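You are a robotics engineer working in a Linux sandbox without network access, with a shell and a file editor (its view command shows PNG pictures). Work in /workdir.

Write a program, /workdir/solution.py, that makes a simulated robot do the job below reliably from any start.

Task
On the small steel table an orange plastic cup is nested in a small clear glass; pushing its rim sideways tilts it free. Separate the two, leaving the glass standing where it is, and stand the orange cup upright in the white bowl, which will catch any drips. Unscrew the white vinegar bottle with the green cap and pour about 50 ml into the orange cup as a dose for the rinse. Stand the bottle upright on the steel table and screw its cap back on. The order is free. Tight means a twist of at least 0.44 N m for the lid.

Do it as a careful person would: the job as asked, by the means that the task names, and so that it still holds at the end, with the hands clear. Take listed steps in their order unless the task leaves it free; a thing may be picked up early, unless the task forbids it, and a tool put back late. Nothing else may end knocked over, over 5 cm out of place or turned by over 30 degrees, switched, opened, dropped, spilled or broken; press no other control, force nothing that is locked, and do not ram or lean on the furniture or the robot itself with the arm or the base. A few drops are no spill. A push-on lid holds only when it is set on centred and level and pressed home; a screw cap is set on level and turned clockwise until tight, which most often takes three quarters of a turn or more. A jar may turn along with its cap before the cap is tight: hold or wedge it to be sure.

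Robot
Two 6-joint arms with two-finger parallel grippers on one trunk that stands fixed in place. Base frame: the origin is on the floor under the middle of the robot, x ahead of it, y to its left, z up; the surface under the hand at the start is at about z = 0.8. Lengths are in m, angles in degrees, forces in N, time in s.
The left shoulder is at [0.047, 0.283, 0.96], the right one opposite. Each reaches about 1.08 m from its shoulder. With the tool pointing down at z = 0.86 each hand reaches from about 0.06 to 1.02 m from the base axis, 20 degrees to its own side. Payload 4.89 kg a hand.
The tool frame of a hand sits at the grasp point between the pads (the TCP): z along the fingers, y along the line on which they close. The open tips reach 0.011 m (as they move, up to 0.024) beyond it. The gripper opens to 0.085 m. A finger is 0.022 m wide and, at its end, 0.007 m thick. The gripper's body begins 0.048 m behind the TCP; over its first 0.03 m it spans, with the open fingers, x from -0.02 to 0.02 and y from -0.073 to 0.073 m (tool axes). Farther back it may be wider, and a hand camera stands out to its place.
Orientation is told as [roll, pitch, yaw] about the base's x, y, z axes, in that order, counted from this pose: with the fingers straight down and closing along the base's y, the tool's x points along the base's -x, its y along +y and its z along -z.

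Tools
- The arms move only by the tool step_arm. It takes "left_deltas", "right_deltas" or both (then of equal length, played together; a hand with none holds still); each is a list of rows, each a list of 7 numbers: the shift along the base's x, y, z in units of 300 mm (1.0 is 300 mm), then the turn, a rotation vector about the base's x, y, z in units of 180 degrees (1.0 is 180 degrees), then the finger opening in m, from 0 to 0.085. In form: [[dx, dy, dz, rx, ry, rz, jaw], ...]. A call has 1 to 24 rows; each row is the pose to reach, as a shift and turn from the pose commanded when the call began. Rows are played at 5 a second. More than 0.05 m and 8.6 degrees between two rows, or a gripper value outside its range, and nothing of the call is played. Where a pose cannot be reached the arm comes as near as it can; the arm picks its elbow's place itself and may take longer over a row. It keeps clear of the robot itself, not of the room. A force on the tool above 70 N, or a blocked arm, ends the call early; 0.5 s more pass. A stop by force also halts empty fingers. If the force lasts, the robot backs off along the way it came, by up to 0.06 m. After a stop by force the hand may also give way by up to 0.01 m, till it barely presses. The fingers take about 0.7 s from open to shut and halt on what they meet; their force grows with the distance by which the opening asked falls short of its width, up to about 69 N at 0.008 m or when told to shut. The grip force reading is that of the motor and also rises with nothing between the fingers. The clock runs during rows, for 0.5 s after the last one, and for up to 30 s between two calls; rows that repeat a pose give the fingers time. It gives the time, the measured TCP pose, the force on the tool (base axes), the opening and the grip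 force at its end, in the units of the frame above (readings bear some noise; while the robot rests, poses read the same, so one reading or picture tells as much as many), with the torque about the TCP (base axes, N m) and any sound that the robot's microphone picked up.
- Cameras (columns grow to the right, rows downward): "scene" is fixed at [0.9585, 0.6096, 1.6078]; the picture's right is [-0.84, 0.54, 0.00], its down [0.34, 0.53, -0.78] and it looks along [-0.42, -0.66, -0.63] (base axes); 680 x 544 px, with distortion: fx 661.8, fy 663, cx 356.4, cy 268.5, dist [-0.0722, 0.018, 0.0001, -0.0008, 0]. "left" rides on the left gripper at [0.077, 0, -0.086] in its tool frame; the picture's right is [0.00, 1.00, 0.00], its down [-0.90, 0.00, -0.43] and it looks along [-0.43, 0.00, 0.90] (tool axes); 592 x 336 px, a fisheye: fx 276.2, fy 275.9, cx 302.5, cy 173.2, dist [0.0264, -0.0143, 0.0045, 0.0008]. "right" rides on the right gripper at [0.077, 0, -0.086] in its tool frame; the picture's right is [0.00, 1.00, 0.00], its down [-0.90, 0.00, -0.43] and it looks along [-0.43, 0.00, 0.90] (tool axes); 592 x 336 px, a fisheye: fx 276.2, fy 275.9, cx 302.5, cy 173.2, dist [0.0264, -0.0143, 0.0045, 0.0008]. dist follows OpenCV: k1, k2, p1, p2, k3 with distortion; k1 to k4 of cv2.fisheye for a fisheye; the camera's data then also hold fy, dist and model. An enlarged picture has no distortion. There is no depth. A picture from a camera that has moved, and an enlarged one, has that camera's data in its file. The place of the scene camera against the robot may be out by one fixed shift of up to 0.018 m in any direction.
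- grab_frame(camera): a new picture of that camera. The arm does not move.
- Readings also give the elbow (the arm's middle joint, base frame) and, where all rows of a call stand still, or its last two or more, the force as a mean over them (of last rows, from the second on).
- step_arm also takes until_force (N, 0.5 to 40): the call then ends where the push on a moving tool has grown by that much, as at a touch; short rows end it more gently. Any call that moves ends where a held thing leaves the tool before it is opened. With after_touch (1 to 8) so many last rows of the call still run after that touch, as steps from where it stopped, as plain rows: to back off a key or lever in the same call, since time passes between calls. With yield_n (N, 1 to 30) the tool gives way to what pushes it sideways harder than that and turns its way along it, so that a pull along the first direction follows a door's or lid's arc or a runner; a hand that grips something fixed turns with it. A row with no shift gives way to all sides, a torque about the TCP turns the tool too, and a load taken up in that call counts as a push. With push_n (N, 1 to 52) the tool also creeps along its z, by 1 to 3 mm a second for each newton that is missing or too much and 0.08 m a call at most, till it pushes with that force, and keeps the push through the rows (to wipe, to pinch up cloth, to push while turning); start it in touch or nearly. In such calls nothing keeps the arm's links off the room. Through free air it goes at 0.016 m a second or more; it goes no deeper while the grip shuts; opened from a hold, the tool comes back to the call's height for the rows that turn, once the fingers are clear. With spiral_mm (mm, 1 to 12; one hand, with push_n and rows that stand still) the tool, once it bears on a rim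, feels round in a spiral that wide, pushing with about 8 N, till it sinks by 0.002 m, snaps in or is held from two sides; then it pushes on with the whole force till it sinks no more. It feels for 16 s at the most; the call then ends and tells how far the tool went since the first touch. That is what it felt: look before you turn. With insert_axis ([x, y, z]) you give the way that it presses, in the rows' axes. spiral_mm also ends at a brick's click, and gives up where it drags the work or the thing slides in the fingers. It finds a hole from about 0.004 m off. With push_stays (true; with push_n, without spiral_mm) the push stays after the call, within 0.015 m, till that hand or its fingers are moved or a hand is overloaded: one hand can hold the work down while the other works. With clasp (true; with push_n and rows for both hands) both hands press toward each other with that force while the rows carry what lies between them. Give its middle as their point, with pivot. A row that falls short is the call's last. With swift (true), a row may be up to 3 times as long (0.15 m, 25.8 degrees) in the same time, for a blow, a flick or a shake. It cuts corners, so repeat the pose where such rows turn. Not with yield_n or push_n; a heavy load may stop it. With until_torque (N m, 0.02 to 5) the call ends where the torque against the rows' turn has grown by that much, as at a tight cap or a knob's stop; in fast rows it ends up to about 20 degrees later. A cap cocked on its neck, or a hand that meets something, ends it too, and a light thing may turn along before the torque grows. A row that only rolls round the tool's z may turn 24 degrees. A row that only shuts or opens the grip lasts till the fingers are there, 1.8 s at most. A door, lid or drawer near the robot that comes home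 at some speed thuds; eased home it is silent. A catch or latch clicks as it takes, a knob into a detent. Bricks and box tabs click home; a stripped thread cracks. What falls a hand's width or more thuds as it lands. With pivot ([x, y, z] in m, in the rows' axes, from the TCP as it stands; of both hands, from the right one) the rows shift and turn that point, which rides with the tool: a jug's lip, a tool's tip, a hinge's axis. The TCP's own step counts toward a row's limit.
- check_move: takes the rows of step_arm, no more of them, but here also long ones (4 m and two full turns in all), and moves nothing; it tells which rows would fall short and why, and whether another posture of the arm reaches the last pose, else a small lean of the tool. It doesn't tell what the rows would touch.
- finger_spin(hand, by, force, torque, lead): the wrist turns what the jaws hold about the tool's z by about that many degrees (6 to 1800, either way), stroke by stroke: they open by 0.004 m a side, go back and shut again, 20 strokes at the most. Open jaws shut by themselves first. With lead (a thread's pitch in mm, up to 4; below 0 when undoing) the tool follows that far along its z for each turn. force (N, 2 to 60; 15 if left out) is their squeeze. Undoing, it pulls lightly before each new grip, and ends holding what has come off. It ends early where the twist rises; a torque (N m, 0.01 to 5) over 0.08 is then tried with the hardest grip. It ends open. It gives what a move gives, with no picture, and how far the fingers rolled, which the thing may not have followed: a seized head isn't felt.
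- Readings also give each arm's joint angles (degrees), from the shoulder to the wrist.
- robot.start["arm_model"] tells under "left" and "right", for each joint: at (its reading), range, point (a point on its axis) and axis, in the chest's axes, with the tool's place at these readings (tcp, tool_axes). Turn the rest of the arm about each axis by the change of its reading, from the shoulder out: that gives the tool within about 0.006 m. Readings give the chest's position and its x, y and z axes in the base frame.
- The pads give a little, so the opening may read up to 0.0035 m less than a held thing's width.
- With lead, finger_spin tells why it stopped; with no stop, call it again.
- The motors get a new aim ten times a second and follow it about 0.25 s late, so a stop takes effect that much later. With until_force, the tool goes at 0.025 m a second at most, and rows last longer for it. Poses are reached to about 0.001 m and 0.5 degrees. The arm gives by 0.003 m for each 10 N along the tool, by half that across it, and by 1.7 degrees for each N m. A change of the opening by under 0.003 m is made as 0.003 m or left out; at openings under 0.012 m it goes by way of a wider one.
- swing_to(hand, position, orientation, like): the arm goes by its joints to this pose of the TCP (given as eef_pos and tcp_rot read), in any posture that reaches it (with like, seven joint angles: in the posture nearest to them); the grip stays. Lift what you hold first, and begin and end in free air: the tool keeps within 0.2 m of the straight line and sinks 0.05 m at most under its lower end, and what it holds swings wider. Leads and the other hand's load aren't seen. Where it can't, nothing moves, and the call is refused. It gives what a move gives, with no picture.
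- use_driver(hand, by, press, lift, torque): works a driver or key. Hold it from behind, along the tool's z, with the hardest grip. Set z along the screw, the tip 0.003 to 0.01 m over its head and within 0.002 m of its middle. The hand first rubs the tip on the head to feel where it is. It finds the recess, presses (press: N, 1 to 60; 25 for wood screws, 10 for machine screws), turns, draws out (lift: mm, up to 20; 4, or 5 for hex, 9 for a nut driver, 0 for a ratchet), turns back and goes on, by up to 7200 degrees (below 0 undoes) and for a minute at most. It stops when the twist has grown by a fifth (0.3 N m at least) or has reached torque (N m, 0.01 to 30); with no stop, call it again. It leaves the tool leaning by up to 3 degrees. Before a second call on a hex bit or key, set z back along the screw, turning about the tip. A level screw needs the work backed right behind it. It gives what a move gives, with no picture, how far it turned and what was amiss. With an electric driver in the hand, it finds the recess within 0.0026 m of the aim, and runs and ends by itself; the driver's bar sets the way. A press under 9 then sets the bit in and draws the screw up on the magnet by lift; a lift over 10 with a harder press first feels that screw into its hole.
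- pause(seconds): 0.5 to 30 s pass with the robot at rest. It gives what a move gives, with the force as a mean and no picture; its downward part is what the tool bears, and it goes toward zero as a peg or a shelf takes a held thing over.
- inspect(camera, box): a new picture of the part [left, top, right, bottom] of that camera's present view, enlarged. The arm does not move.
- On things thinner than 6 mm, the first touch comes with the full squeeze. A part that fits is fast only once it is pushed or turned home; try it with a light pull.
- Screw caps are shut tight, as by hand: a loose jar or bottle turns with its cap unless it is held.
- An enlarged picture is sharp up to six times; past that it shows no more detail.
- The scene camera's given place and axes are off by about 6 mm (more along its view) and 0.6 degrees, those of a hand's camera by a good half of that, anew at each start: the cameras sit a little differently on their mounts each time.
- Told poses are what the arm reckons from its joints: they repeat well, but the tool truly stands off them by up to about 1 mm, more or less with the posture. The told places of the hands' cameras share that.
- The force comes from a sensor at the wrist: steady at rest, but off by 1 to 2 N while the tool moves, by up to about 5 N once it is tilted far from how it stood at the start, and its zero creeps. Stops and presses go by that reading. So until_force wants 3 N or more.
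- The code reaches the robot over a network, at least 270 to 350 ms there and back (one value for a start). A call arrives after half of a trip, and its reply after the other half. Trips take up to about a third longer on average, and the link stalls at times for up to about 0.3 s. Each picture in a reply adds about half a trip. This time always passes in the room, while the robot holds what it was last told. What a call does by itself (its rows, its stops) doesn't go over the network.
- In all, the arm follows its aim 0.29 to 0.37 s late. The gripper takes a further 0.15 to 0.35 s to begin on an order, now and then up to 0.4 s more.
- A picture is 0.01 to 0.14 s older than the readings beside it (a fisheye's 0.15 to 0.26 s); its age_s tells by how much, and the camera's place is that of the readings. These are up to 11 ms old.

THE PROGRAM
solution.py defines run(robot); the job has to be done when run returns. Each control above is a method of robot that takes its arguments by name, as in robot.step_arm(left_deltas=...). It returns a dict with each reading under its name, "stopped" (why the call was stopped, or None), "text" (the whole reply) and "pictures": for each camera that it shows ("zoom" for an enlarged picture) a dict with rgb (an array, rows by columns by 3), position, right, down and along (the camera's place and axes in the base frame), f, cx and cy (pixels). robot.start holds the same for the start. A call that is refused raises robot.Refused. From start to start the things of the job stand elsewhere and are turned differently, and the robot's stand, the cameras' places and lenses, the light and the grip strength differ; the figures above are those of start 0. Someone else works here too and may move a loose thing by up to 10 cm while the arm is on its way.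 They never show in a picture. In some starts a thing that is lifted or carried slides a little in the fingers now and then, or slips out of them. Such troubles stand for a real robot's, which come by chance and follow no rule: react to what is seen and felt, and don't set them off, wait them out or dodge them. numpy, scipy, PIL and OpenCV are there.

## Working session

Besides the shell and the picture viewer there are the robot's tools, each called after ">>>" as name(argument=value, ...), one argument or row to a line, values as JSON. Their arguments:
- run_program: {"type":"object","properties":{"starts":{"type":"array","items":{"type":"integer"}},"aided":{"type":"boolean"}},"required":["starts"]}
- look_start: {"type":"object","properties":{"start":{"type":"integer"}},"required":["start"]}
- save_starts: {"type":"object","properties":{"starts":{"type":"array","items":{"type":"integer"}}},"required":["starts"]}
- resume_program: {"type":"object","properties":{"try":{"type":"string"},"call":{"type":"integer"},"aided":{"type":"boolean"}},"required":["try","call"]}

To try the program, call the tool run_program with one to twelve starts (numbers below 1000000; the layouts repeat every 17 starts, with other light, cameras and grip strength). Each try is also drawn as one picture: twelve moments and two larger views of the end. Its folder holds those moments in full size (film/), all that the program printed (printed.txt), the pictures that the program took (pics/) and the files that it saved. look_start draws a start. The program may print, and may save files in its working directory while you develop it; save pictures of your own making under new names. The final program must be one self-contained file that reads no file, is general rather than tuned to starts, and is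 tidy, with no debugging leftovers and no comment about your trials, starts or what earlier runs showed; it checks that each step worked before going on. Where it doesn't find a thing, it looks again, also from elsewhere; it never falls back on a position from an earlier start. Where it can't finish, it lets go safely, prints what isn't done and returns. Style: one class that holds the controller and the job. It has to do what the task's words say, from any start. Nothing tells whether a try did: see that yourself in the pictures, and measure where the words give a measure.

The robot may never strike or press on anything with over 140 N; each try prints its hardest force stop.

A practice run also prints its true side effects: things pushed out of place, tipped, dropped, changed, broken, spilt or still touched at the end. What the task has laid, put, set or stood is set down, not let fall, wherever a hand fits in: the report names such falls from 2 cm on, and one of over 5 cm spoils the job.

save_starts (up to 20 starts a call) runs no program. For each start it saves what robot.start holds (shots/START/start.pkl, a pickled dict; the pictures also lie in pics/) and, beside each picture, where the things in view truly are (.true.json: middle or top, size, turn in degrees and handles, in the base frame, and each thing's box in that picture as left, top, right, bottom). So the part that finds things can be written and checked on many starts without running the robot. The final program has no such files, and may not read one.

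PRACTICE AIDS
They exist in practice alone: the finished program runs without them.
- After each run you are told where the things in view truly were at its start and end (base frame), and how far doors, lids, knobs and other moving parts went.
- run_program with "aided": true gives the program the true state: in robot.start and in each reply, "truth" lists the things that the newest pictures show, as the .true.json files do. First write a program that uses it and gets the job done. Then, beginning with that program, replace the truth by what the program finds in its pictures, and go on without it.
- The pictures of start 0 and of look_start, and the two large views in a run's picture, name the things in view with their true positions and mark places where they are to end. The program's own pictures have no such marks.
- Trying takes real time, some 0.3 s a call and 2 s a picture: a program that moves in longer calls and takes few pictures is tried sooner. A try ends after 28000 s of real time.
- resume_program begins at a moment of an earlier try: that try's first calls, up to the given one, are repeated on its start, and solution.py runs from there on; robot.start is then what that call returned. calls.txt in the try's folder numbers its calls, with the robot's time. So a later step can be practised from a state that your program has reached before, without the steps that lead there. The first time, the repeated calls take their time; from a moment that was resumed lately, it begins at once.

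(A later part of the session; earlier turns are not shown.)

```bash
cd /workdir && cat dev/p2_arm.py dev/p3_ctl.py | head -c 29000
```

```text
# ---------------------------------------------------------------- arms and the room
# The left arm is the mirror image of the right one. Joint sets have six angles, from the shoulder to the wrist.

SHOULDER = np.array([0.06, -0.42, 0.96])
UPPER_ARM, FOREARM, WRIST_SIDE, WRIST_LINK, TOOL_LENGTH = 0.425, 0.392, 0.134, 0.100, 0.242
JOINT_LOW = np.array([-120.0, -85.0, 12.0, -60.0, -160.0, -170.0])
JOINT_HIGH = np.array([120.0, 100.0, 156.0, 267.0, 160.0, 170.0])
WRIST_BEND = 14.0   # the wrist stays this far from its stretched, singular posture


def dot(a, b):
    return (a * b).sum(-1)


def arm_joints(hand, p, rot, wrist):
    """Joint sets for arrays of poses, with the wrist bent to the side `wrist` (1 or -1); NaN where there is none."""
    if hand == 'left':
        p, rot = p @ MIRROR, MIRROR @ rot @ MIRROR
    tool_x, tool_z = rot[..., 0], rot[..., 2]
    v = p - TOOL_LENGTH * tool_z - SHOULDER
    with np.errstate(invalid='ignore', divide='ignore'):
        pan = np.arctan2(v[..., 1], v[..., 0]) - np.arcsin(WRIST_SIDE / np.hypot(v[..., 0], v[..., 1]))
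        out = np.stack([np.cos(pan), np.sin(pan), 0 * pan], -1)
        inward = np.cross(UP, out)
        bend = wrist * np.arccos(np.clip(dot(tool_z, inward), -1, 1))
        link = np.cross(tool_z, inward) / np.sin(bend)[..., None]
        v = v - WRIST_LINK * link
        far, high = dot(v, out), v[..., 2]
        elbow = np.arccos((far ** 2 + high ** 2 - UPPER_ARM ** 2 - FOREARM ** 2) / (2 * UPPER_ARM * FOREARM))
        lift = np.arctan2(far, high) - np.arctan2(FOREARM * np.sin(elbow), UPPER_ARM + FOREARM * np.cos(elbow))
        nod = np.radians((np.degrees(lift + elbow - np.arctan2(dot(link, out), link[..., 2])) + 166) % 360 - 76)
        roll = np.arctan2(dot(np.cross(-link, tool_x), tool_z), dot(-link, tool_x))
    return np.degrees(np.stack([pan, lift, elbow, nod, bend, roll], -1))


def out_of_range(q):
    return q - np.clip(q, JOINT_LOW + 0.1, JOINT_HIGH - 0.1)


def in_range(q):
    return ((q > JOINT_LOW) & (q < JOINT_HIGH)).all(-1) & (np.abs(q[..., 4]) > WRIST_BEND)


def arm_chain(hand, q):
    """Tool poses for an array of joint sets, and the points and directions along the arm."""
    pan, lift, elbow, nod, bend, roll = np.moveaxis(np.radians(q)[..., None], -2, 0)
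    out = np.concatenate([np.cos(pan), np.sin(pan), 0 * pan], -1)
    inward = np.cross(UP, out)

    def leaning(angle):
        return np.sin(angle) * out + np.cos(angle) * UP

    at_elbow = SHOULDER + UPPER_ARM * leaning(lift)
    at_wrist = at_elbow + FOREARM * leaning(lift + elbow)
    link = leaning(lift + elbow - nod + np.pi / 2)
    tool_z = np.cos(bend) * inward + np.sin(bend) * np.cross(inward, link)
    tool_x = -np.cos(roll) * link - np.sin(roll) * np.cross(tool_z, link)
    p = at_wrist + WRIST_SIDE * inward + WRIST_LINK * link + TOOL_LENGTH * tool_z
    rot = np.stack([tool_x, np.cross(tool_z, tool_x), tool_z], -1)
    chain = [SHOULDER + 0 * out, at_elbow, at_wrist, inward, link]
    if hand == 'left':
        return p @ MIRROR, MIRROR @ rot @ MIRROR, [c @ MIRROR for c in chain]
    return p, rot, chain


def hand_balls(jaw):
    """Balls (x, y, z, radius) in the tool frame that cover the hand, with its camera and the box opposite."""
    pad = jaw / 2 + 0.007
    tips = 0.011 + 0.17 * min(OPEN - jaw, 0.06)
    balls = [(0, 0, -0.070, 0.024), (0, 0, -0.108, 0.041), (0, 0, -0.150, 0.041), (0, 0, -0.195, 0.041),
             (0, 0, -0.260, 0.049), (0.083, 0, -0.099, 0.022), (0.055, 0, -0.108, 0.014)]
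    for side in (1, -1):
        balls += [(0, side * pad, tips - 0.009, 0.012), (0, side * pad, tips - 0.026, 0.013),
                  (0, side * (pad + 0.010), tips - 0.043, 0.016), (0, side * (0.5 * pad + 0.036), -0.052, 0.017),
                  (0, side * (0.4 * pad + 0.035), -0.076, 0.018), (0, side * 0.024, -0.068, 0.021),
                  (-0.050, side * 0.009, -0.078, 0.021), (-0.050, side * 0.009, -0.100, 0.021)]
    return np.array(balls)


ARM_BALLS = 23   # so many balls of robot_balls lie on the arm; the hand's and its load's follow


def robot_balls(hand, q, jaw, load=()):
    """Middles and radii of balls that cover one arm, its hand and the load (balls in the tool frame)."""
    p, rot, (shoulder, elbow, wrist, inward, link) = arm_chain(hand, q)
    balls = [(shoulder + s * (elbow - shoulder) + 0.138 * inward, 0.066 if s in (0, 1) else 0.052)
             for s in np.linspace(0, 1, 7)]
    balls += [(shoulder, 0.07), (elbow + 0.06 * inward, 0.062)]
    balls += [(elbow + s * (wrist - elbow) + 0.007 * inward, 0.062 if s == 0 else 0.046) for s in np.linspace(0, 1, 9)]
    balls += [(wrist - 0.022 * inward, 0.050), (wrist + 0.07 * inward, 0.042)]
    balls += [(wrist + WRIST_SIDE * inward + s * link, 0.047) for s in (-0.026, 0.025, 0.075)]
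    own = np.concatenate([hand_balls(jaw), np.reshape(load, (-1, 4))])
    on_tool = p[..., None, :] + own[:, :3] @ np.swapaxes(rot, -1, -2)
    return (np.concatenate([np.stack([middle for middle, _ in balls], -2), on_tool], -2),
            np.concatenate([[radius for _, radius in balls], own[:, 3]]))


def padded(middles, radii):
    """An arm's balls with the extra room that the robot keeps between its upper arm and its other arm."""
    return middles, radii + 0.045 * (np.arange(len(radii)) < 10)


def box(low, high):
    low, high = np.array(low, float), np.array(high, float)
    return 'box', (low + high) / 2, (high - low) / 2


def post(place, radius, top):
    return 'post', at_height(place, top), radius


def furniture(table):
    """The robot's stand, the steel table about its middle, and the workbench and the cupboard beside it."""
    at = at_height(table, 0.0)
    beside = [((-0.40, -2.0, 0), (0.43, -0.225, 0.865)),     # workbench
              ((-0.01, -0.47, 0), (0.25, -0.35, 0.885)),     # press: foot, frame, lever
              ((0.02, -0.445, 0), (0.23, -0.375, 1.10)),
              ((-0.09, -0.43, 1.06), (0.05, -0.39, 1.175)),
              ((0.35, -2.0, 0), (0.43, -0.25, 1.12)),        # the bench's back board
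              ((-1.0, 0.82, 0), (1.5, 2.0, 0.95))]           # cupboard
    return ([box(at + low, at + high) for low, high in beside]
            + [post(at + (0.29, -0.30, 0), 0.055, 1.125), post(at + (0.39, -0.21, 0), 0.03, 0.96),
               box((-0.195, -0.595, 0), (0.195, 0.595, 0.82)), post((-0.11, 0.0), 0.06, 2.0)])


def table_top(table):
    return box(at_height(table[:2] - TABLE_HALF - 0.01, 0.0), at_height(table[:2] + TABLE_HALF + 0.01, TABLE_Z))


def distance_to(obstacle, points):
    kind, middle, size = obstacle
    v = points - middle
    if kind == 'box':
        beyond = np.abs(v) - size
    else:
        beyond = np.stack([np.hypot(v[..., 0], v[..., 1]) - size, v[..., 2]], -1)
    return np.linalg.norm(np.maximum(beyond, 0), axis=-1) + np.minimum(beyond.max(-1), 0)


def ball_gaps(a, a_radii, b, b_radii):
    """Least gap between two sets of balls, for each of an array of postures."""
    squares = dot(a, a)[..., :, None] + dot(b, b)[..., None, :] - 2 * a @ np.swapaxes(b, -1, -2)
    return (np.sqrt(np.maximum(squares, 0)) - a_radii[:, None] - b_radii).min((-1, -2))


def clearance(hand, q, jaw, obstacles, load=(), other=None):
    """Least gap from the arm to the obstacles, to itself and to the balls of the other arm; -1 out of range."""
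    valid = in_range(q)
    gaps = np.full(valid.shape, -1.0)
    if not valid.any():
        return gaps
    middles, radii = robot_balls(hand, q[valid], jaw, load)
    gap = ball_gaps(middles[:, ARM_BALLS:], radii[ARM_BALLS:], middles[:, :16], radii[:16]) - 0.005
    gap = np.minimum(gap, ball_gaps(middles[:, 20:ARM_BALLS], radii[20:ARM_BALLS], middles[:, :8], radii[:8]))
    for obstacle in obstacles:
        gap = np.minimum(gap, (distance_to(obstacle, middles[:, 1:]) - radii[1:]).min(-1))
    if other is not None:
        gap = np.minimum(gap, ball_gaps(*padded(middles, radii), *other))
    gaps[valid] = gap
    return gaps


def pointing(azimuth, dip, roll=0.0):
    """Tool axes with the fingers pointing to an azimuth, dipped below level, the camera on top unless rolled."""
    z = np.cos(np.radians(dip)) * heading(azimuth) - np.sin(np.radians(dip)) * UP
    y = -heading(azimuth + 90)
    return np.stack([np.cross(y, z), y, z], -1) @ turn(UP, roll)


def between(start, goal, long_way=False):
    """Poses along the straight line and the shortest turn (or the other way round) from start to goal."""
    spin = Rotation.from_matrix(goal[1] @ start[1].T).as_rotvec()
    if long_way:
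        spin -= 2 * np.pi * unit(spin)
    count = int(max(np.linalg.norm(goal[0] - start[0]) / 0.015, np.degrees(np.linalg.norm(spin)) / 5)) + 2
    s = np.linspace(0, 1, count)[:, None]
    return start[0] + s * (goal[0] - start[0]), Rotation.from_rotvec(s * spin).as_matrix() @ start[1]


def joined(*paths):
    return tuple(np.concatenate(part) for part in zip(*paths))


def overhead(dips, azimuths=range(0, 360, 15)):
    """Tool axes for work from above, with the closing line level, and how far each leans from the vertical."""
    chosen = [(azimuth, dip, roll) for dip in dips for azimuth in azimuths
              for roll in ((0,) if dip == 90 else (0, 180))]
    return np.array([pointing(*c) for c in chosen]), np.array([90.0 - c[1] for c in chosen])


def righted(rot, axis):
    """The tool axes rot, turned the least so that a held thing's axis (tool frame) stands vertical."""
    lean = np.cross(rot @ axis, UP)
    size = np.maximum(np.linalg.norm(lean, axis=-1, keepdims=True), 1e-9)
    return Rotation.from_rotvec(lean / size * np.arctan2(size, (rot @ axis)[..., 2:])).as_matrix() @ rot


def stack_balls(origin, axis, stack):
    return np.array([(*(origin + height * axis), radius) for height, radius in stack])


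# ---------------------------------------------------------------- pouring

BOTTLE_BALLS = ((0.026, 0.036), (0.062, 0.034), (0.095, 0.034), (0.126, 0.034), (0.162, 0.023), (0.194, 0.018))
CUP_BALLS = ((-0.020, 0.034), (-0.048, 0.028))
CAP_BALLS = ((0.0, 0.021),)
CUP_FLOOR = (0.067, 0.0213)    # depth under the rim and radius, inside
CUP_MOUTH = 0.0293
LEVELS = np.arange(-0.008, 0.05, 0.00025)
DRY_TILT = 44.0                # nothing runs out of the bottle up to this tilt
TILTS = np.array([0, 15, 30, DRY_TILT, 55, 65, 75, 82, 90, 98, 106])


def lip_place(cup, ahead, tilt):
    """Where the lip is at a tilt: as low as lets the bottle clear the cup, the bowl and the table."""
    back = np.interp(tilt, [0, DRY_TILT], [0.108, 0.002])
    along = np.linspace(0, MOUTH_HEIGHT, 53)
    bulge = np.interp(along, [0, 0.02, 0.028, 0.075], [MOUTH_RADIUS, 0.017, 0.017, 0.033]) - MOUTH_RADIUS
    sin, cos = np.sin(np.radians(tilt)), np.cos(np.radians(tilt))
    under = np.interp(back + along * sin - bulge * cos, [0.036, 0.048, 0.074, 0.087],
                      [STOOD_RIM_Z, BOWL_RIM[0], BOWL_RIM[0], TABLE_Z + 0.010])
    return at_height(cup - back * ahead, max((under + along * cos + bulge * sin).max() + 0.015, STOOD_RIM_Z + 0.021))


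def pour_poses(cup, towards, upright, mouth, tilts):
    """Tool poses that tip the bottle to an azimuth by each of the tilts; from DRY_TILT on, its lip is over the cup.

    upright holds the tool axes with the bottle vertical, and mouth is the middle of its mouth in the tool frame.
    """
    ahead = heading(towards)
    tips = Rotation.from_rotvec(np.radians(tilts)[:, None] * np.cross(UP, ahead)).as_matrix()
    lips = np.array([lip_place(cup, ahead, tilt) for tilt in tilts])
    rot = tips @ upright[..., None, :, :]
    return lips - MOUTH_RADIUS * tips @ ahead - rot @ mouth, rot


def wall_radius(level):
    return CUP_FLOOR[1] + (CUP_MOUTH - CUP_FLOOR[1]) * level / CUP_FLOOR[0]


def millilitres(level):
    low, high = CUP_FLOOR[1], wall_radius(level)
    return np.pi * level * (low * low + low * high + high * high) / 3 * 1e6


def wall_greyness(view, rim):
    """How grey the far inner wall of the cup looks, by level (rows) and angle."""
    away = rim - view['position']
    angles = np.arctan2(away[1], away[0]) + np.radians(np.linspace(-50, 50, 61))
    radii = wall_radius(LEVELS)[:, None]
    wall = rim + np.stack([radii * np.cos(angles), radii * np.sin(angles),
                           (LEVELS - CUP_FLOOR[0])[:, None] + 0 * angles], -1)
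    rgb, _ = resample(view, cv2.GaussianBlur(view['rgb'], (0, 0), 1.5).astype(np.float32), wall)
    return rgb[..., 2] / (rgb[..., 0] + 10)


def liquid_in_cup(view, dry, rim):
    """Millilitres in the cup, 1 for its first drops: the vinegar makes the orange wall greyer than when dry."""
    change = wall_greyness(view, rim) - dry
    wet = change > max(0.1, 0.45 * np.median(change[LEVELS < 0]))
    gap = np.cumsum(~wet & (LEVELS > -0.002)[:, None], axis=0) > 3
    level = np.percentile(LEVELS[np.where(gap.any(0), gap.argmax(0), len(LEVELS)) - 4], 35)
    return max(float(millilitres(level)), float(wet[LEVELS < 0.015].mean() > 0.01))


def stands_still(view, before, rim):
    """Whether the cup's orange still lies where it does in an earlier picture from the same place."""
    grid = level_grid(rim, (0.05, 0.05), 0.001, rim[2])
    now, then = (resample(picture, colour_mask(picture, 'orange'), grid)[0] for picture in (view, before))
    from_middle = np.linalg.norm(grid - rim, axis=-1)
    beyond = (from_middle > CUP_RADIUS + 0.003) & ((grid - rim) @ at_height(unit(rim - view['position']), 0) > -0.005)
    return now[from_middle < CUP_RADIUS].mean() > 0.25 and (now > then)[beyond].mean() < 0.04

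# ---------------------------------------------------------------- the controller and the job

class VinegarDose:
    """Moves the arms along checked paths, keeps track of the things on the table and does the job."""

    DOSE = 50.0     # ml
    TIGHT = 0.7     # N m
    RUN_ON = 1.2    # seconds for which the stream goes on after a picture that calls for a stop
    PARK = {'left': np.array([0.42, 0.42, 1.20]), 'right': np.array([0.34, -0.30, 1.26])}

    def __init__(self, robot):
        self.robot = robot
        self.now = robot.start
        self.aim = {hand: self.pose(hand) for hand in HANDS}
        self.jaw = dict.fromkeys(HANDS, OPEN)
        self.load = dict.fromkeys(HANDS, ())
        self.error = {camera: np.zeros(6) for camera in ('scene', *HANDS)}
        self.first = {camera: self.as_view(camera, picture) for camera, picture in robot.start['pictures'].items()}
        self.mount = {}
        for hand in HANDS:
            p, rot = self.pose(hand)
            position, axes = self.first[hand]['told']
            self.mount[hand] = (position - p) @ rot, rot.T @ axes
        self.table = None
        self.oriented = False
        self.place = {}
        self.glanced = {}                    # where the scene camera last showed each thing
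        self.random = np.random.default_rng(0)
        self.holding = dict.fromkeys(HANDS)  # the name of the thing in each hand
        self.held = {}                       # for each of these: its reference point and axis, in the tool frame
        self.bias = {}                       # how far the hand's camera is out on each of these
        self.cap = 'on'                      # 'on' the bottle, on it 'askew', 'held', or 'loose' on the table
        self.grip_axes = None                # the holding hand's axes while the bottle stands
        self.tilt = None                     # how far the lifted bottle is tipped; None while it stands
        self.steepest = 0.0                  # the farthest that it has been tipped
        self.tipping = None                  # the azimuth to which it is tipped, and the hand's axes before that
        self.cup_view = None                 # a picture of the cup from where the pour is watched
        self.dry_wall = None                 # how grey the empty cup's inner wall looks
        self.poured = 0.0
        self.to_do = [STAND_CUP, POUR, CLOSE_BOTTLE]

    # ------------------------------------------------------------ readings and motion

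    def call(self, control, **arguments):
        reply = getattr(self.robot, control)(**arguments)
        if 'left_eef_pos' in reply:
            self.now = reply
        return reply

    def pose(self, hand):
        angles = Rotation.from_euler('xyz', self.now[hand + '_tcp_rot'], degrees=True)
        return np.array(self.now[hand + '_eef_pos'], float), angles.as_matrix() @ TOOL_DOWN

    def joints(self, hand):
        return np.delete(np.array(self.now[hand + '_joint angles'], float), 2)

    def wrist(self, hand):
        return 1 if self.joints(hand)[4] > 0 else -1

    def width(self, hand):
        return self.now[hand + '_width']

    def rows(self, hand, p, rot):
        shifts = (p - self.aim[hand][0]) / 0.3
        turns = Rotation.from_matrix(rot @ self.aim[hand][1].T).as_rotvec() / np.pi
        return [[*map(float, shift), *map(float, spin), float(self.jaw[hand])] for shift, spin in zip(shifts, turns)]

    def play(self, hand, p, rot, **stops):
        """Play one pose a row. Tells why the arm stopped early, which is an error unless a stop was asked for."""
        for first in range(0, len(p), 20):
            part = p[first:first + 20], rot[first:first + 20]
            stopped = self.call('step_arm', **{hand + '_deltas': self.rows(hand, *part)}, **stops)['stopped']
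            self.aim[hand] = self.pose(hand) if stopped or 'push_n' in stops else (part[0][-1], part[1][-1])
            if stopped and stops:
                return stopped
            if stopped:
                raise RuntimeError(f'the {hand} arm was stopped: {stopped}')
            if np.linalg.norm(self.pose(hand)[0] - self.aim[hand][0]) > 0.015:
                self.call('pause', seconds=0.5)
                if np.linalg.norm(self.pose(hand)[0] - self.aim[hand][0]) > 0.015:
                    self.aim[hand] = self.pose(hand)
                    raise RuntimeError(f'the {hand} arm fell short of its path')
        return None

    def follow(self, hand, path, speed=0.2, spin=36.0, rest=1, **stops):
        """Follow a path, speeding up and slowing down smoothly; speed is in m/s and spin in degrees/s."""
        p, rot = path
        turns = Rotation.from_matrix(rot[1:] @ np.swapaxes(rot[:-1], 1, 2)).as_rotvec()
        lengths = 5 * np.maximum(np.linalg.norm(np.diff(p, axis=0), axis=1) / speed,
                                 np.degrees(np.linalg.norm(turns, axis=1)) / spin) + 1e-6
        count = int(np.ceil(lengths.sum() + (1.3 if lengths.sum() > 1 else 0)))
        pace = np.minimum(1, np.minimum(np.arange(count) + 1, count - np.arange(count)) / 2.2)
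        where = np.interp(np.cumsum(pace) / pace.sum() * lengths.sum(), np.append(0, np.cumsum(lengths)), range(len(p)))
        where = np.append(where, [where[-1]] * rest)
        index = np.minimum(where.astype(int), len(p) - 2)
        part = (where - index)[:, None]
        return self.play(hand, p[index] + part * (p[index + 1] - p[index]),
                         Rotation.from_rotvec(part * turns[index]).as_matrix() @ rot[index], **stops)

    def line(self, hand, p, rot=None, **how):
        return self.follow(hand, between(self.aim[hand], (p, self.aim[hand][1] if rot is None else rot)), **how)

    def feel(self, hand, p, force=6.0, speed=0.02):
        """Go straight to p unless the hand meets something on the way; tells whether it did."""
        return self.line(hand, p, speed=speed, rest=0, until_force=force) is not None

    def set_jaw(self, hand, opening):
        self.jaw[hand] = opening
        self.play(hand, *(np.array([part] * 2) for part in self.aim[hand]))

    def holds(self, hand):
        """Whether something keeps the fingers from the opening asked."""
        return self.width(hand) > self.jaw[hand] + 0.0015

    # ------------------------------------------------------------ planning

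    def things(self, ignore=()):
        shapes = dict(bottle=(0.035, TABLE_Z + 0.14), neck=(0.022, TABLE_Z + 0.213), cup=(0.034, NESTED_RIM_Z),
                      glass=(0.038, TABLE_Z + 0.052), bowl=(0.066, BOWL_RIM[0]), mug=(0.042, MUG_RIM[0]),
                      handle=(0.072, TABLE_Z + 0.066), cap=(0.022, TABLE_Z + 0.036))
        part_of = dict(neck='bottle', handle='mug', bowl='bowl' if 'bowl' in self.place else 'cup')
        absent = {*ignore} if self.tilt is None else {*ignore, 'bottle'}
        return [post(self.place[part_of.get(name, name)], *shape) for name, shape in shapes.items()
                if part_of.get(name, name) in self.place and not {name, part_of.get(name)} & absent]

    def obstacles(self, ignore=()):
        return furniture(self.table) + self.things(ignore) + ([] if 'table' in ignore else [table_top(self.table)])

    def balls(self, hand, q=None):
        opening = self.width(hand) if len(self.load[hand]) else self.jaw[hand]
        return padded(*robot_balls(hand, self.joints(hand) if q is None else q, opening, self.load[hand]))

    def gaps(self, hand, q, ignore=(), jaw=None, load=None, other=None):
        """Clearance of joint sets from all that is not to be ignored; by default as the hands are now."""
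        if other is None and 'other arm' not in ignore:
            other = self.balls(OTHER[hand])
        if jaw is None:
            jaw = self.width(hand) if len(self.load[hand]) else self.jaw[hand]
        return clearance(hand, q, jaw, self.obstacles(ignore), self.load[hand] if load is None else load, other)

    def path_gap(self, hand, path, wrist, **scene):
        """Least clearance along paths (the last but one axis of their positions); -1 if a joint would jump."""
        q = arm_joints(hand, *path, wrist)
        smooth = (np.abs(np.diff(q, axis=-2)) < 45).all((-1, -2))
        return np.where(smooth, self.gaps(hand, np.where(smooth[..., None, None], q, np.nan), **scene).min(-1), -1)

    def route(self, hand, start, goal, wrist, level=False, tries=500, **scene):
        """A clear path between two poses, or None. With level, the tool only turns about the vertical.

        Where no path straight across at some height is clear, trees of random legs grow from both ends until they meet.
        """
        first, last = (arm_joints(hand, *end, wrist) for end in (start, goal))
        slack = np.nan_to_num(1.5 * np.abs(out_of_range(first)))

        def room(q):
            """Clearance of joint sets; a joint that starts outside its working range may stay that far out."""
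            return self.gaps(hand, q - np.clip(out_of_range(q), -slack, slack), **scene)

        ends = np.maximum(room(np.array([first, last])), -0.02)
        if ends[1] < 0:
            return None

        def leg(a, b):
            qa, qb = arm_joints(hand, *a, wrist), arm_joints(hand, *b, wrist)
            if level or not np.isfinite(qa + qb).all():
                roll = arm_joints(hand, *between(a, b), wrist)[:, 5]
                return between(a, b, long_way=(np.abs(np.diff(roll)) > 180).any())
            count = int(max(np.abs(qb - qa)[:3].max() / 1.5, np.abs(qb - qa).max() / 4)) + 2
            return arm_chain(hand, np.linspace(qa, qb, count))[:2]

        def margin(p, end, gap):
            """The margin is smaller only close to an end that has less room itself, and most so straight over it."""
            far, aside = np.linalg.norm(p - end, axis=1), np.linalg.norm((p - end)[:, :2], axis=1)
            least = np.minimum(gap - 0.003 + aside / 2, 0.01)
            return np.clip(gap - 0.003 + 0.15 * np.maximum(far - 0.05, 0), least, 0.025)

        def clear(path):
            q = arm_joints(hand, *path, wrist)
            need = np.minimum(margin(path[0], start[0], ends[0]), margin(path[0], goal[0], ends[1]))
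            return (np.abs(np.diff(q, axis=0)) < 45).all() and (room(q) >= need).all()

        low, high = sorted((start[0][2], goal[0][2]))
        for z in (low, high, high + 0.03, high + 0.07, high + 0.12, high + 0.18):
            a, b = ((at_height(p, max(p[2], z)), rot) for p, rot in (start, goal))
            if clear(path := joined(between(start, a), leg(a, b), between(b, goal))):
                return path
        trees = [[start]], [[goal]]
        for k in range(tries):
            near, far = trees[k % 2], trees[1 - k % 2]
            chain = near[int(len(near) * self.random.random() ** 2)]
            towards = self.random.uniform(0, 0.5) * (far[0][0][0] - chain[-1][0])
            spin = Rotation.from_rotvec(self.random.normal(0, 0.3, 3) * (UP if level else 1)).as_matrix()
            via = chain[-1][0] + towards + self.random.normal(0, 0.06, 3), spin @ chain[-1][1]
            if not clear(leg(chain[-1], via)):
                continue
            near.append(chain + [via])
            for other in far[:1] + sorted(far[1:], key=lambda other: np.linalg.norm(other[-1][0] - via[0]))[:2]:
                if clear(leg(via, other[-1])):
                    poses = (near[-1] + other[::-1])[::-1 if k % 2 else 1]
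                    return joined(*(leg(a, b) for a, b in zip(poses, poses[1:])))
        return None

    def travel(self, hand, goal, wrist=None, level=False, ignore=(), **how):
        """Go to a pose by a clear path."""
        if wrist is not None and wrist != self.wrist(hand):
            self.flip_wrist(hand, wrist)
        path = self.route(hand, self.aim[hand], goal, self.wrist(hand), level, ignore=ignore)
        if path is None:
            raise RuntimeError(f'there is no clear way for the {hand} arm')
        self.follow(hand, path, **how)

    def resting_pose(self, hand, wrist):
        if wrist > 0:
            return self.PARK[hand], TOOL_DOWN
        side = 1 if hand == 'left' else -1
        return self.PARK[hand] + (0.14, -0.08 * side, 0.0), pointing(-45 * side, 20)

    def parked_balls(self, hand):
        return self.balls(hand, arm_joints(hand, *self.resting_pose(hand, 1), 1))

    def park(self, hand, wrist=1):
        goal = self.resting_pose(hand, wrist)
        if wrist != self.wrist(hand):
            self.flip_wrist(hand, wrist)
        elif np.linalg.norm(self.aim[hand][0] - goal[0]) > 0.03:
            self.travel(hand, goal)

    def flip_wrist(self, hand, wrist):
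        """Bend the wrist to its other side, high up beside the table."""
        self.park(OTHER[hand])
        self.travel(hand, self.resting_pose(hand, -wrist))
        p, rot = self.resting_pose(hand, wrist)
        self.call('swing_to', hand=hand, position=p.tolist(),
                  orientation=Rotation.from_matrix(rot @ TOOL_DOWN).as_euler('xyz', degrees=True).tolist(),
                  like=np.insert(arm_joints(hand, p, rot, wrist), 2, 0.0).tolist())
        self.call('pause', seconds=0.5)
        self.aim[hand] = self.pose(hand)
        if self.wrist(hand) != wrist:
            raise RuntimeError(f'the {hand} wrist did not take the posture asked for')

    def effort(self, hand, q):
        """A rough cost, in degrees, of going to joint sets from where the arm is."""
        return np.nan_to_num(np.abs(q - self.joints(hand)) @ (1, 1, 1, 0.5, 0.5, 0.3), nan=1e6)

    # ------------------------------------------------------------ cameras

    def as_view(self, camera, picture):
        axes = np.stack([picture['right'], picture['down'], picture['along']], 1)
        told = np.array(picture['position'], float), axes
        return corrected(dict(picture, camera=camera, told=told), self.error[camera])

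    def camera_at(self, camera, pose=None):
        """The model of a camera, a hand's with the hand at a pose."""
        if camera == 'scene':
            return corrected(self.first[camera], self.error[camera])
        (p, rot), (offset, axes) = pose or self.pose(camera), self.mount[camera]
        return corrected(dict(self.first[camera], told=(p + rot @ offset, rot @ axes)), self.error[camera])

    def picture(self, camera, middle=None, radius=None):
        """A new picture; with middle and radius, the enlarged part that shows that ball, if it is in view."""
        if middle is not None:
            model = self.camera_at(camera)
            rows, columns = model['rgb'].shape[:2]
            u, v = project(model, middle)
            half = radius * model['f'] / np.linalg.norm(middle - model['position'])
            frame = np.clip([u - half, v - half, u + half, v + half], 0, [columns, rows] * 2).astype(int)
            if (frame[2:] - frame[:2] > max(half, 16)).all():
                return self.as_view(camera, self.call('inspect', camera=camera, box=frame.tolist())['pictures']['zoom'])
        if camera in HANDS:
            return self.as_view(camera, self.call('inspect', camera=camera, box=ABOVE_FINGERS)['pictures']['zoom'])
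        return self.as_view(camera, self.call('grab_frame', camera=camera)['pictures'][camera])

    def look_at(self, hand, target, spot=(0.0, 0.0, 0.10), dips=(90, 75, 60, 45), avoid=None):
        """Bring the hand to where the target lies at the spot of its tool frame, in view of its camera."""
        rot, lean = overhead(dips)
        p = target - rot @ np.array(spot)
        q = arm_joints(hand, p, rot, 1)
        cost = self.effort(hand
```

View /workdir/runs/030_start917344/film.png

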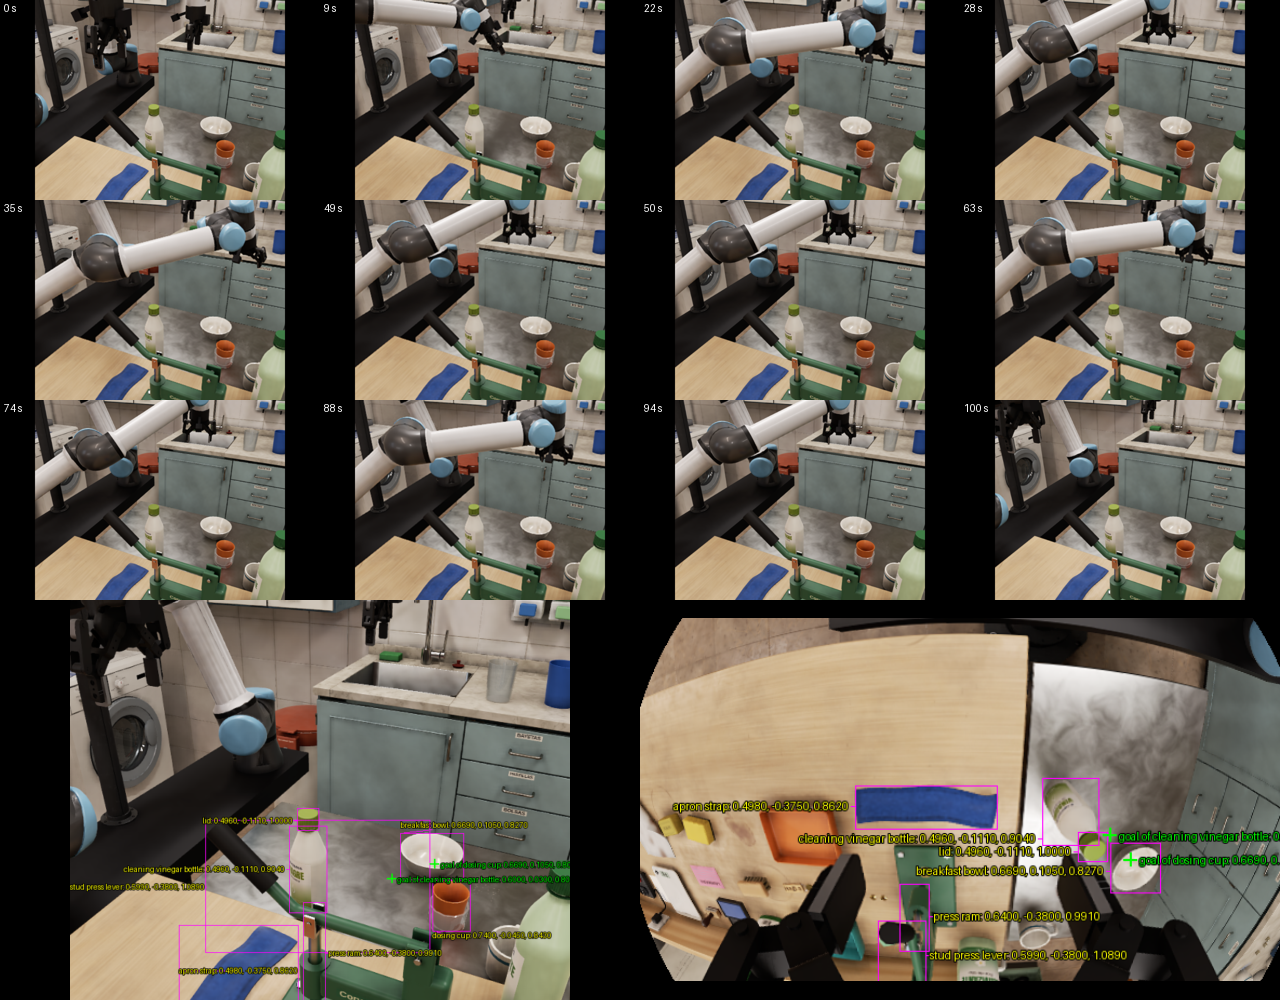

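View /workdir/runs/030_start917344/pics/002_scene.png

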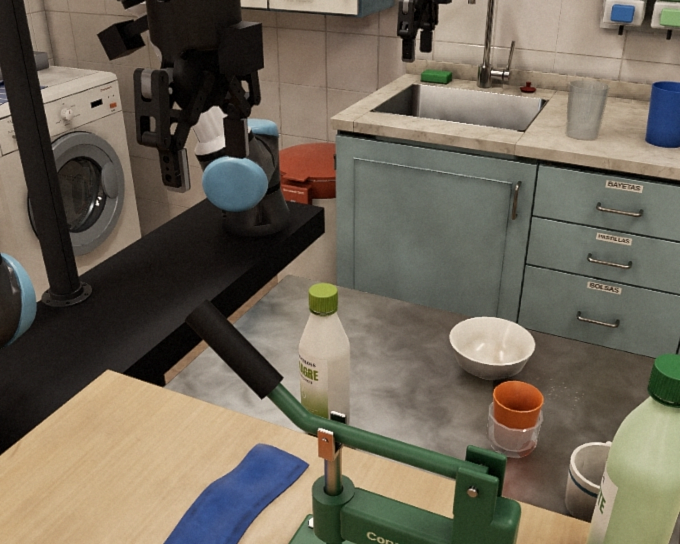

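```bash
cd /workdir && sed -n '/def look_at/,$p' dev/p3_ctl.py; cat dev/lib.py
```

```text
    def look_at(self, hand, target, spot=(0.0, 0.0, 0.10), dips=(90, 75, 60, 45), avoid=None):
        """Bring the hand to where the target lies at the spot of its tool frame, in view of its camera."""
        rot, lean = overhead(dips)
        p = target - rot @ np.array(spot)
        q = arm_joints(hand, p, rot, 1)
        cost = self.effort(hand, q) + 4 * lean + np.where(self.gaps(hand, q) > 0.025, 0, 1e6)
        if avoid is not None:
            cost += 300 * np.maximum(rot[..., 0] @ avoid, 0)
        if cost.min() >= 1e6:
            raise RuntimeError(f'the {hand} hand has no place to look from')
        self.travel(hand, (p[cost.argmin()], rot[cost.argmin()]), wrist=1, rest=2)

    def fit_camera(self, camera, sightings, known=None):
        """Find how a camera sits, from sightings (picture, point as placed by that picture alone).

        All sightings are of the cap on the standing bottle, unless known lists their true points.
        Returns the worst miss across the lines of sight.
        """
        spread = np.repeat([0.012, 0.01] if camera == 'scene' else [0.003, 0.006], 3)
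        local = [(point - view['position']) @ view['axes'] for view, point in sightings]

        def misses(x):
            points = known or [at_height(sightings[0][1][:2] + x[6:], CAP_Z)] * len(sightings)
            for (view, _), seen, point in zip(sightings, local, points):
                model = corrected(view, x[:6])
                miss = (point - model['position']) @ model['axes'] - seen
                depth = miss @ unit(seen)
                yield miss - depth * unit(seen), depth, np.linalg.norm(seen)

        def misfit(x):
            weighed = [np.append(across / 0.002, depth / 0.04) / distance for across, depth, distance in misses(x)]
            return np.concatenate([x[:6] / spread, x[6:], *weighed])

        x = least_squares(misfit, np.zeros(8), x_scale=0.003).x
        self.error[camera] = x[:6]
        return max(np.linalg.norm(across) for across, _, _ in misses(x))

    def calibrate(self, hand):
        """Learn how a hand's camera sits on its mount, by looking at the bottle's cap from all round."""
        if self.error[hand].any() or self.cap != 'on':
            return
        self.park(OTHER[hand])
        for _ in range(3):
            self.locate(hand, 'bottle')
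            rot, lean = overhead((90, 75, 60))
            stations = [((0, 0, 0.05), -80), ((0.05, 0.04, 0.13), -40), ((0, 0, 0.05), 0), ((0, 0, 0.05), 80)]
            rots = np.stack([rot @ turn(UP, roll) for _, roll in stations], 1)
            spots = np.array([spot for spot, _ in stations])
            p = self.place['bottle'] - (rots @ spots[..., None])[..., 0]
            q = arm_joints(hand, p, rots, 1)
            usable = (self.gaps(hand, q).min(1) > 0.012) & (np.ptp(q[..., 5], axis=1) < 200)
            best = np.argmin(self.effort(hand, q[:, 0]) + 8 * lean + np.where(usable, 0, 1e7))
            if not usable[best]:
                return
            sightings = []
            for pose in zip(p[best], rots[best]):
                self.travel(hand, pose, spin=40, rest=2)
                seen = self.sight(self.picture(hand, self.place['bottle'], 0.036), 'bottle', 0.02)
                if seen is None:
                    break
                sightings.append((seen['view'], seen['free']))
            if len(sightings) == len(stations) and self.fit_camera(hand, sightings) < 0.001:
                self.place['bottle'] = self.sight(corrected(seen['view'], self.error[hand]), 'bottle', 0.03)['place']
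                return
            self.error[hand] = np.zeros(6)
        raise RuntimeError(f"the {hand} camera's pictures of the cap do not agree")

    # ------------------------------------------------------------ finding things

    def inset(self, p):
        """How far places lie inside the table's edges."""
        return (TABLE_HALF - np.abs(p[..., :2] - self.table[:2])).min(-1)

    def on_table(self, p):
        return self.inset(p) > -0.005

    def under_cup(self):
        """What the cup stands in or on. Once it stands in the bowl, the two share one place."""
        if 'glass' not in self.place:
            return 'glass'
        if 'bowl' not in self.place:
            return 'bowl'
        cup = self.place.get('cup', UP)
        return next((name for name in ('glass', 'bowl') if apart(self.place[name], cup) < 0.03), 'table')

    def sight(self, view, name, within=None):
        """Where a picture shows a thing, anywhere on the table or within so much of its known place; or None."""
        def accept(p):
            if within is None:
                return self.on_table(p)
            return np.linalg.norm((p - self.place[name])[..., :2], axis=-1) < within

        if name == 'bottle' and self.cap in ('on', 'askew'):
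            return find_coloured(view, 'green', CAP_ON_BOTTLE, CAP_Z, accept)
        if name == 'bottle':
            return find_coloured(view, 'green', COLLAR, TABLE_Z + COLLAR_HEIGHT, accept)
        if name == 'cap':
            return find_coloured(view, 'green', CAP, LAID_CAP_Z, accept)
        z, radius, least = dict(bowl=(*BOWL_RIM, 0.45 if within is None else 0.28), mug=(*MUG_RIM, 0.6),
                                cup=(CUP_RIM_Z[self.under_cup()], CUP_RADIUS, 1.25))[name]
        if within is None:
            grid = level_grid(self.table, TABLE_HALF + 0.05, 0.002, z)
        else:
            grid = level_grid(self.place[name], [within + radius + 0.014] * 2, max(radius / 70, within / 80), z)
        scores = rim_scores(view, grid, radius, name == 'cup')
        if name == 'cup':
            scores += mouth_scores(view, grid, radius)
        if within is None:
            scores *= self.on_table(grid)
        if name == 'mug':
            for other, room in (('cup', 0.06), ('glass', 0.06), ('bowl', 0.09), ('bottle', 0.09)):
                if other in self.place:
                    scores *= np.linalg.norm((grid - self.place[other])[..., :2], axis=-1) > room
        place, score = peak(scores, grid)
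        rival = (scores * (np.linalg.norm(grid - place, axis=-1) > 0.025)).max()
        if score < max(least, rival + 0.15) or not accept(place):
            return None
        return dict(place=place, free=place, score=score - (name == 'cup'), view=view)

    def note(self, views, names):
        """Take each thing's place from the picture that shows it best; tells which were seen."""
        seen = []
        for name in names:
            found = [f for f in (self.sight(view, name) for view in views) if f is not None]
            if found:
                self.place[name] = max(found, key=lambda f: f['score'] - 0.5 * (f['view']['camera'] == 'scene')
                                       - 0.5 * np.linalg.norm(f['place'] - f['view']['position']))['place']
                seen.append(name)
        return seen

    def survey(self, hand, names):
        """Look down on the table part by part with a hand's camera, until all these things are found."""
        missing = list(names)
        for x in (0.0, 0.2, -0.2, 0.1, -0.1):
            self.look_at(hand, self.table + (x, 0, 0), spot=(0.0, 0.0, 0.33))
            seen = self.note([self.picture(hand)], missing)
            missing = [name for name in missing if name not in seen]
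            if not missing:
                return

    def peek(self, hand, name):
        """Look closely at a thing's known place from where the hand is; gives the sighting, if the thing is there."""
        size = dict(bottle=0.02, cap=0.02, cup=0.04, bowl=0.068)[name]
        seen = self.sight(self.picture(hand, self.place[name], size + 0.02), name, 0.02)
        if seen is not None:
            self.place[name] = seen['place']
        return seen

    def spot(self, hand, name, within):
        """Look for a thing from where the hand is; tells whether it is within so much of its known place."""
        expected = self.place[name]
        if self.peek(hand, name) is None and not self.note([self.picture(hand)], [name]):
            self.glance(name)
            return False
        return apart(self.place[name], expected) < within

    def locate(self, hand, name):
        """Find a thing from close by, following it if it has been moved."""
        for attempt in range(6):
            expected = self.place[name]
            side = heading(120 * attempt) if attempt else None
            self.look_at(hand, expected, spot=(0.02, 0.0, 0.17 if name == 'bowl' else 0.11), avoid=side)
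            if self.spot(hand, name, 0.02):
                return
            if attempt and apart(self.place[name], expected) < 0.001:
                self.survey(hand, [name])
        raise RuntimeError(f'the {name} is not to be found')

    def confirm(self, hand, name, within):
        """As spot, but a thing that is not seen at all is then looked for from elsewhere."""
        expected = self.place[name]
        if self.spot(hand, name, within):
            return True
        if self.place[name] is expected:
            self.locate(hand, name)
        return False

    def glance(self, *names):
        """Follow with the scene camera any of these things that has been moved a little way.

        That camera is the less exact, so a sighting that only repeats its last one does not overrule a hand's.
        It cannot make out the collar of the open bottle.
        """
        view = self.picture('scene')
        for name in names:
            if name in self.held or name not in self.place or name == 'bottle' and self.cap != 'on':
                continue
            seen = self.sight(view, name)
            if seen is not None and seen['score'] > 0.6:
                place = seen['place']
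                if 0.025 < apart(place, self.place[name]) < 0.13 and apart(place, self.glanced.get(name, UP)) > 0.025:
                    self.place[name] = place
                self.glanced[name] = place

    def calibrate_scene(self):
        """Learn how the scene camera sits from the things that a hand's camera has placed; gives its picture."""
        scene, pairs = self.picture('scene'), []
        for name in ('cup', 'bottle', 'bowl'):
            view, error = corrected(scene, self.error['scene']), self.error['scene']
            seen = self.sight(view, name, 0.04 if pairs else 0.12)
            if seen is not None:
                pairs.append(((view, seen['free']), self.place[name]))
                if self.fit_camera('scene', *zip(*pairs)) > 0.008:
                    pairs.pop()
                    self.error['scene'] = error
        return corrected(scene, self.error['scene'])

    def get_bearings(self):
        """Find the table and the things on it, and calibrate the right hand's camera and the scene camera."""
        needed = ('bottle', 'cup', 'bowl')
        views = list(self.first.values())
        self.table = find_table(views)
        self.note(views, needed + ('mug',))
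        self.park('left')
        if missing := [name for name in needed if name not in self.place]:
            self.note([self.picture('scene')], missing)
        if missing := [name for name in needed if name not in self.place]:
            self.survey('right', missing)
        if missing := [name for name in needed if name not in self.place]:
            raise RuntimeError(f'the {missing[0]} is not to be found')
        self.calibrate('right')
        self.locate('right', 'cup')
        self.locate('right', 'bowl')
        self.park('right')
        scene = self.calibrate_scene()
        self.table = find_table([scene] + [self.first[hand] for hand in HANDS])
        self.note([scene], ['mug'])
        if 'mug' not in self.place:
            self.survey('left', ['mug'])
        self.oriented = True
import sys,pickle,json,time,glob
for f in('p0_head','p1_vision','p2_arm'): exec(open(f'/workdir/dev/{f}.py').read())
np.set_printoptions(precision=4,suppress=True,linewidth=200)
def mk(p):
    ax=np.stack([p['right'],p['down'],p['along']],1); return dict(p,axes=ax,position=np.array(p['position']),told=(np.array(p['position']),ax))
def load(png):
    return mk(dict(json.load(open(png[:-4]+'.json')),rgb=cv2.imread(png)[...,::-1].copy()))
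def dump(f):
    d=pickle.load(open(f,'rb')); d['view']['rgb']=cv2.imdecode(d['view']['rgb'],1); return d
```

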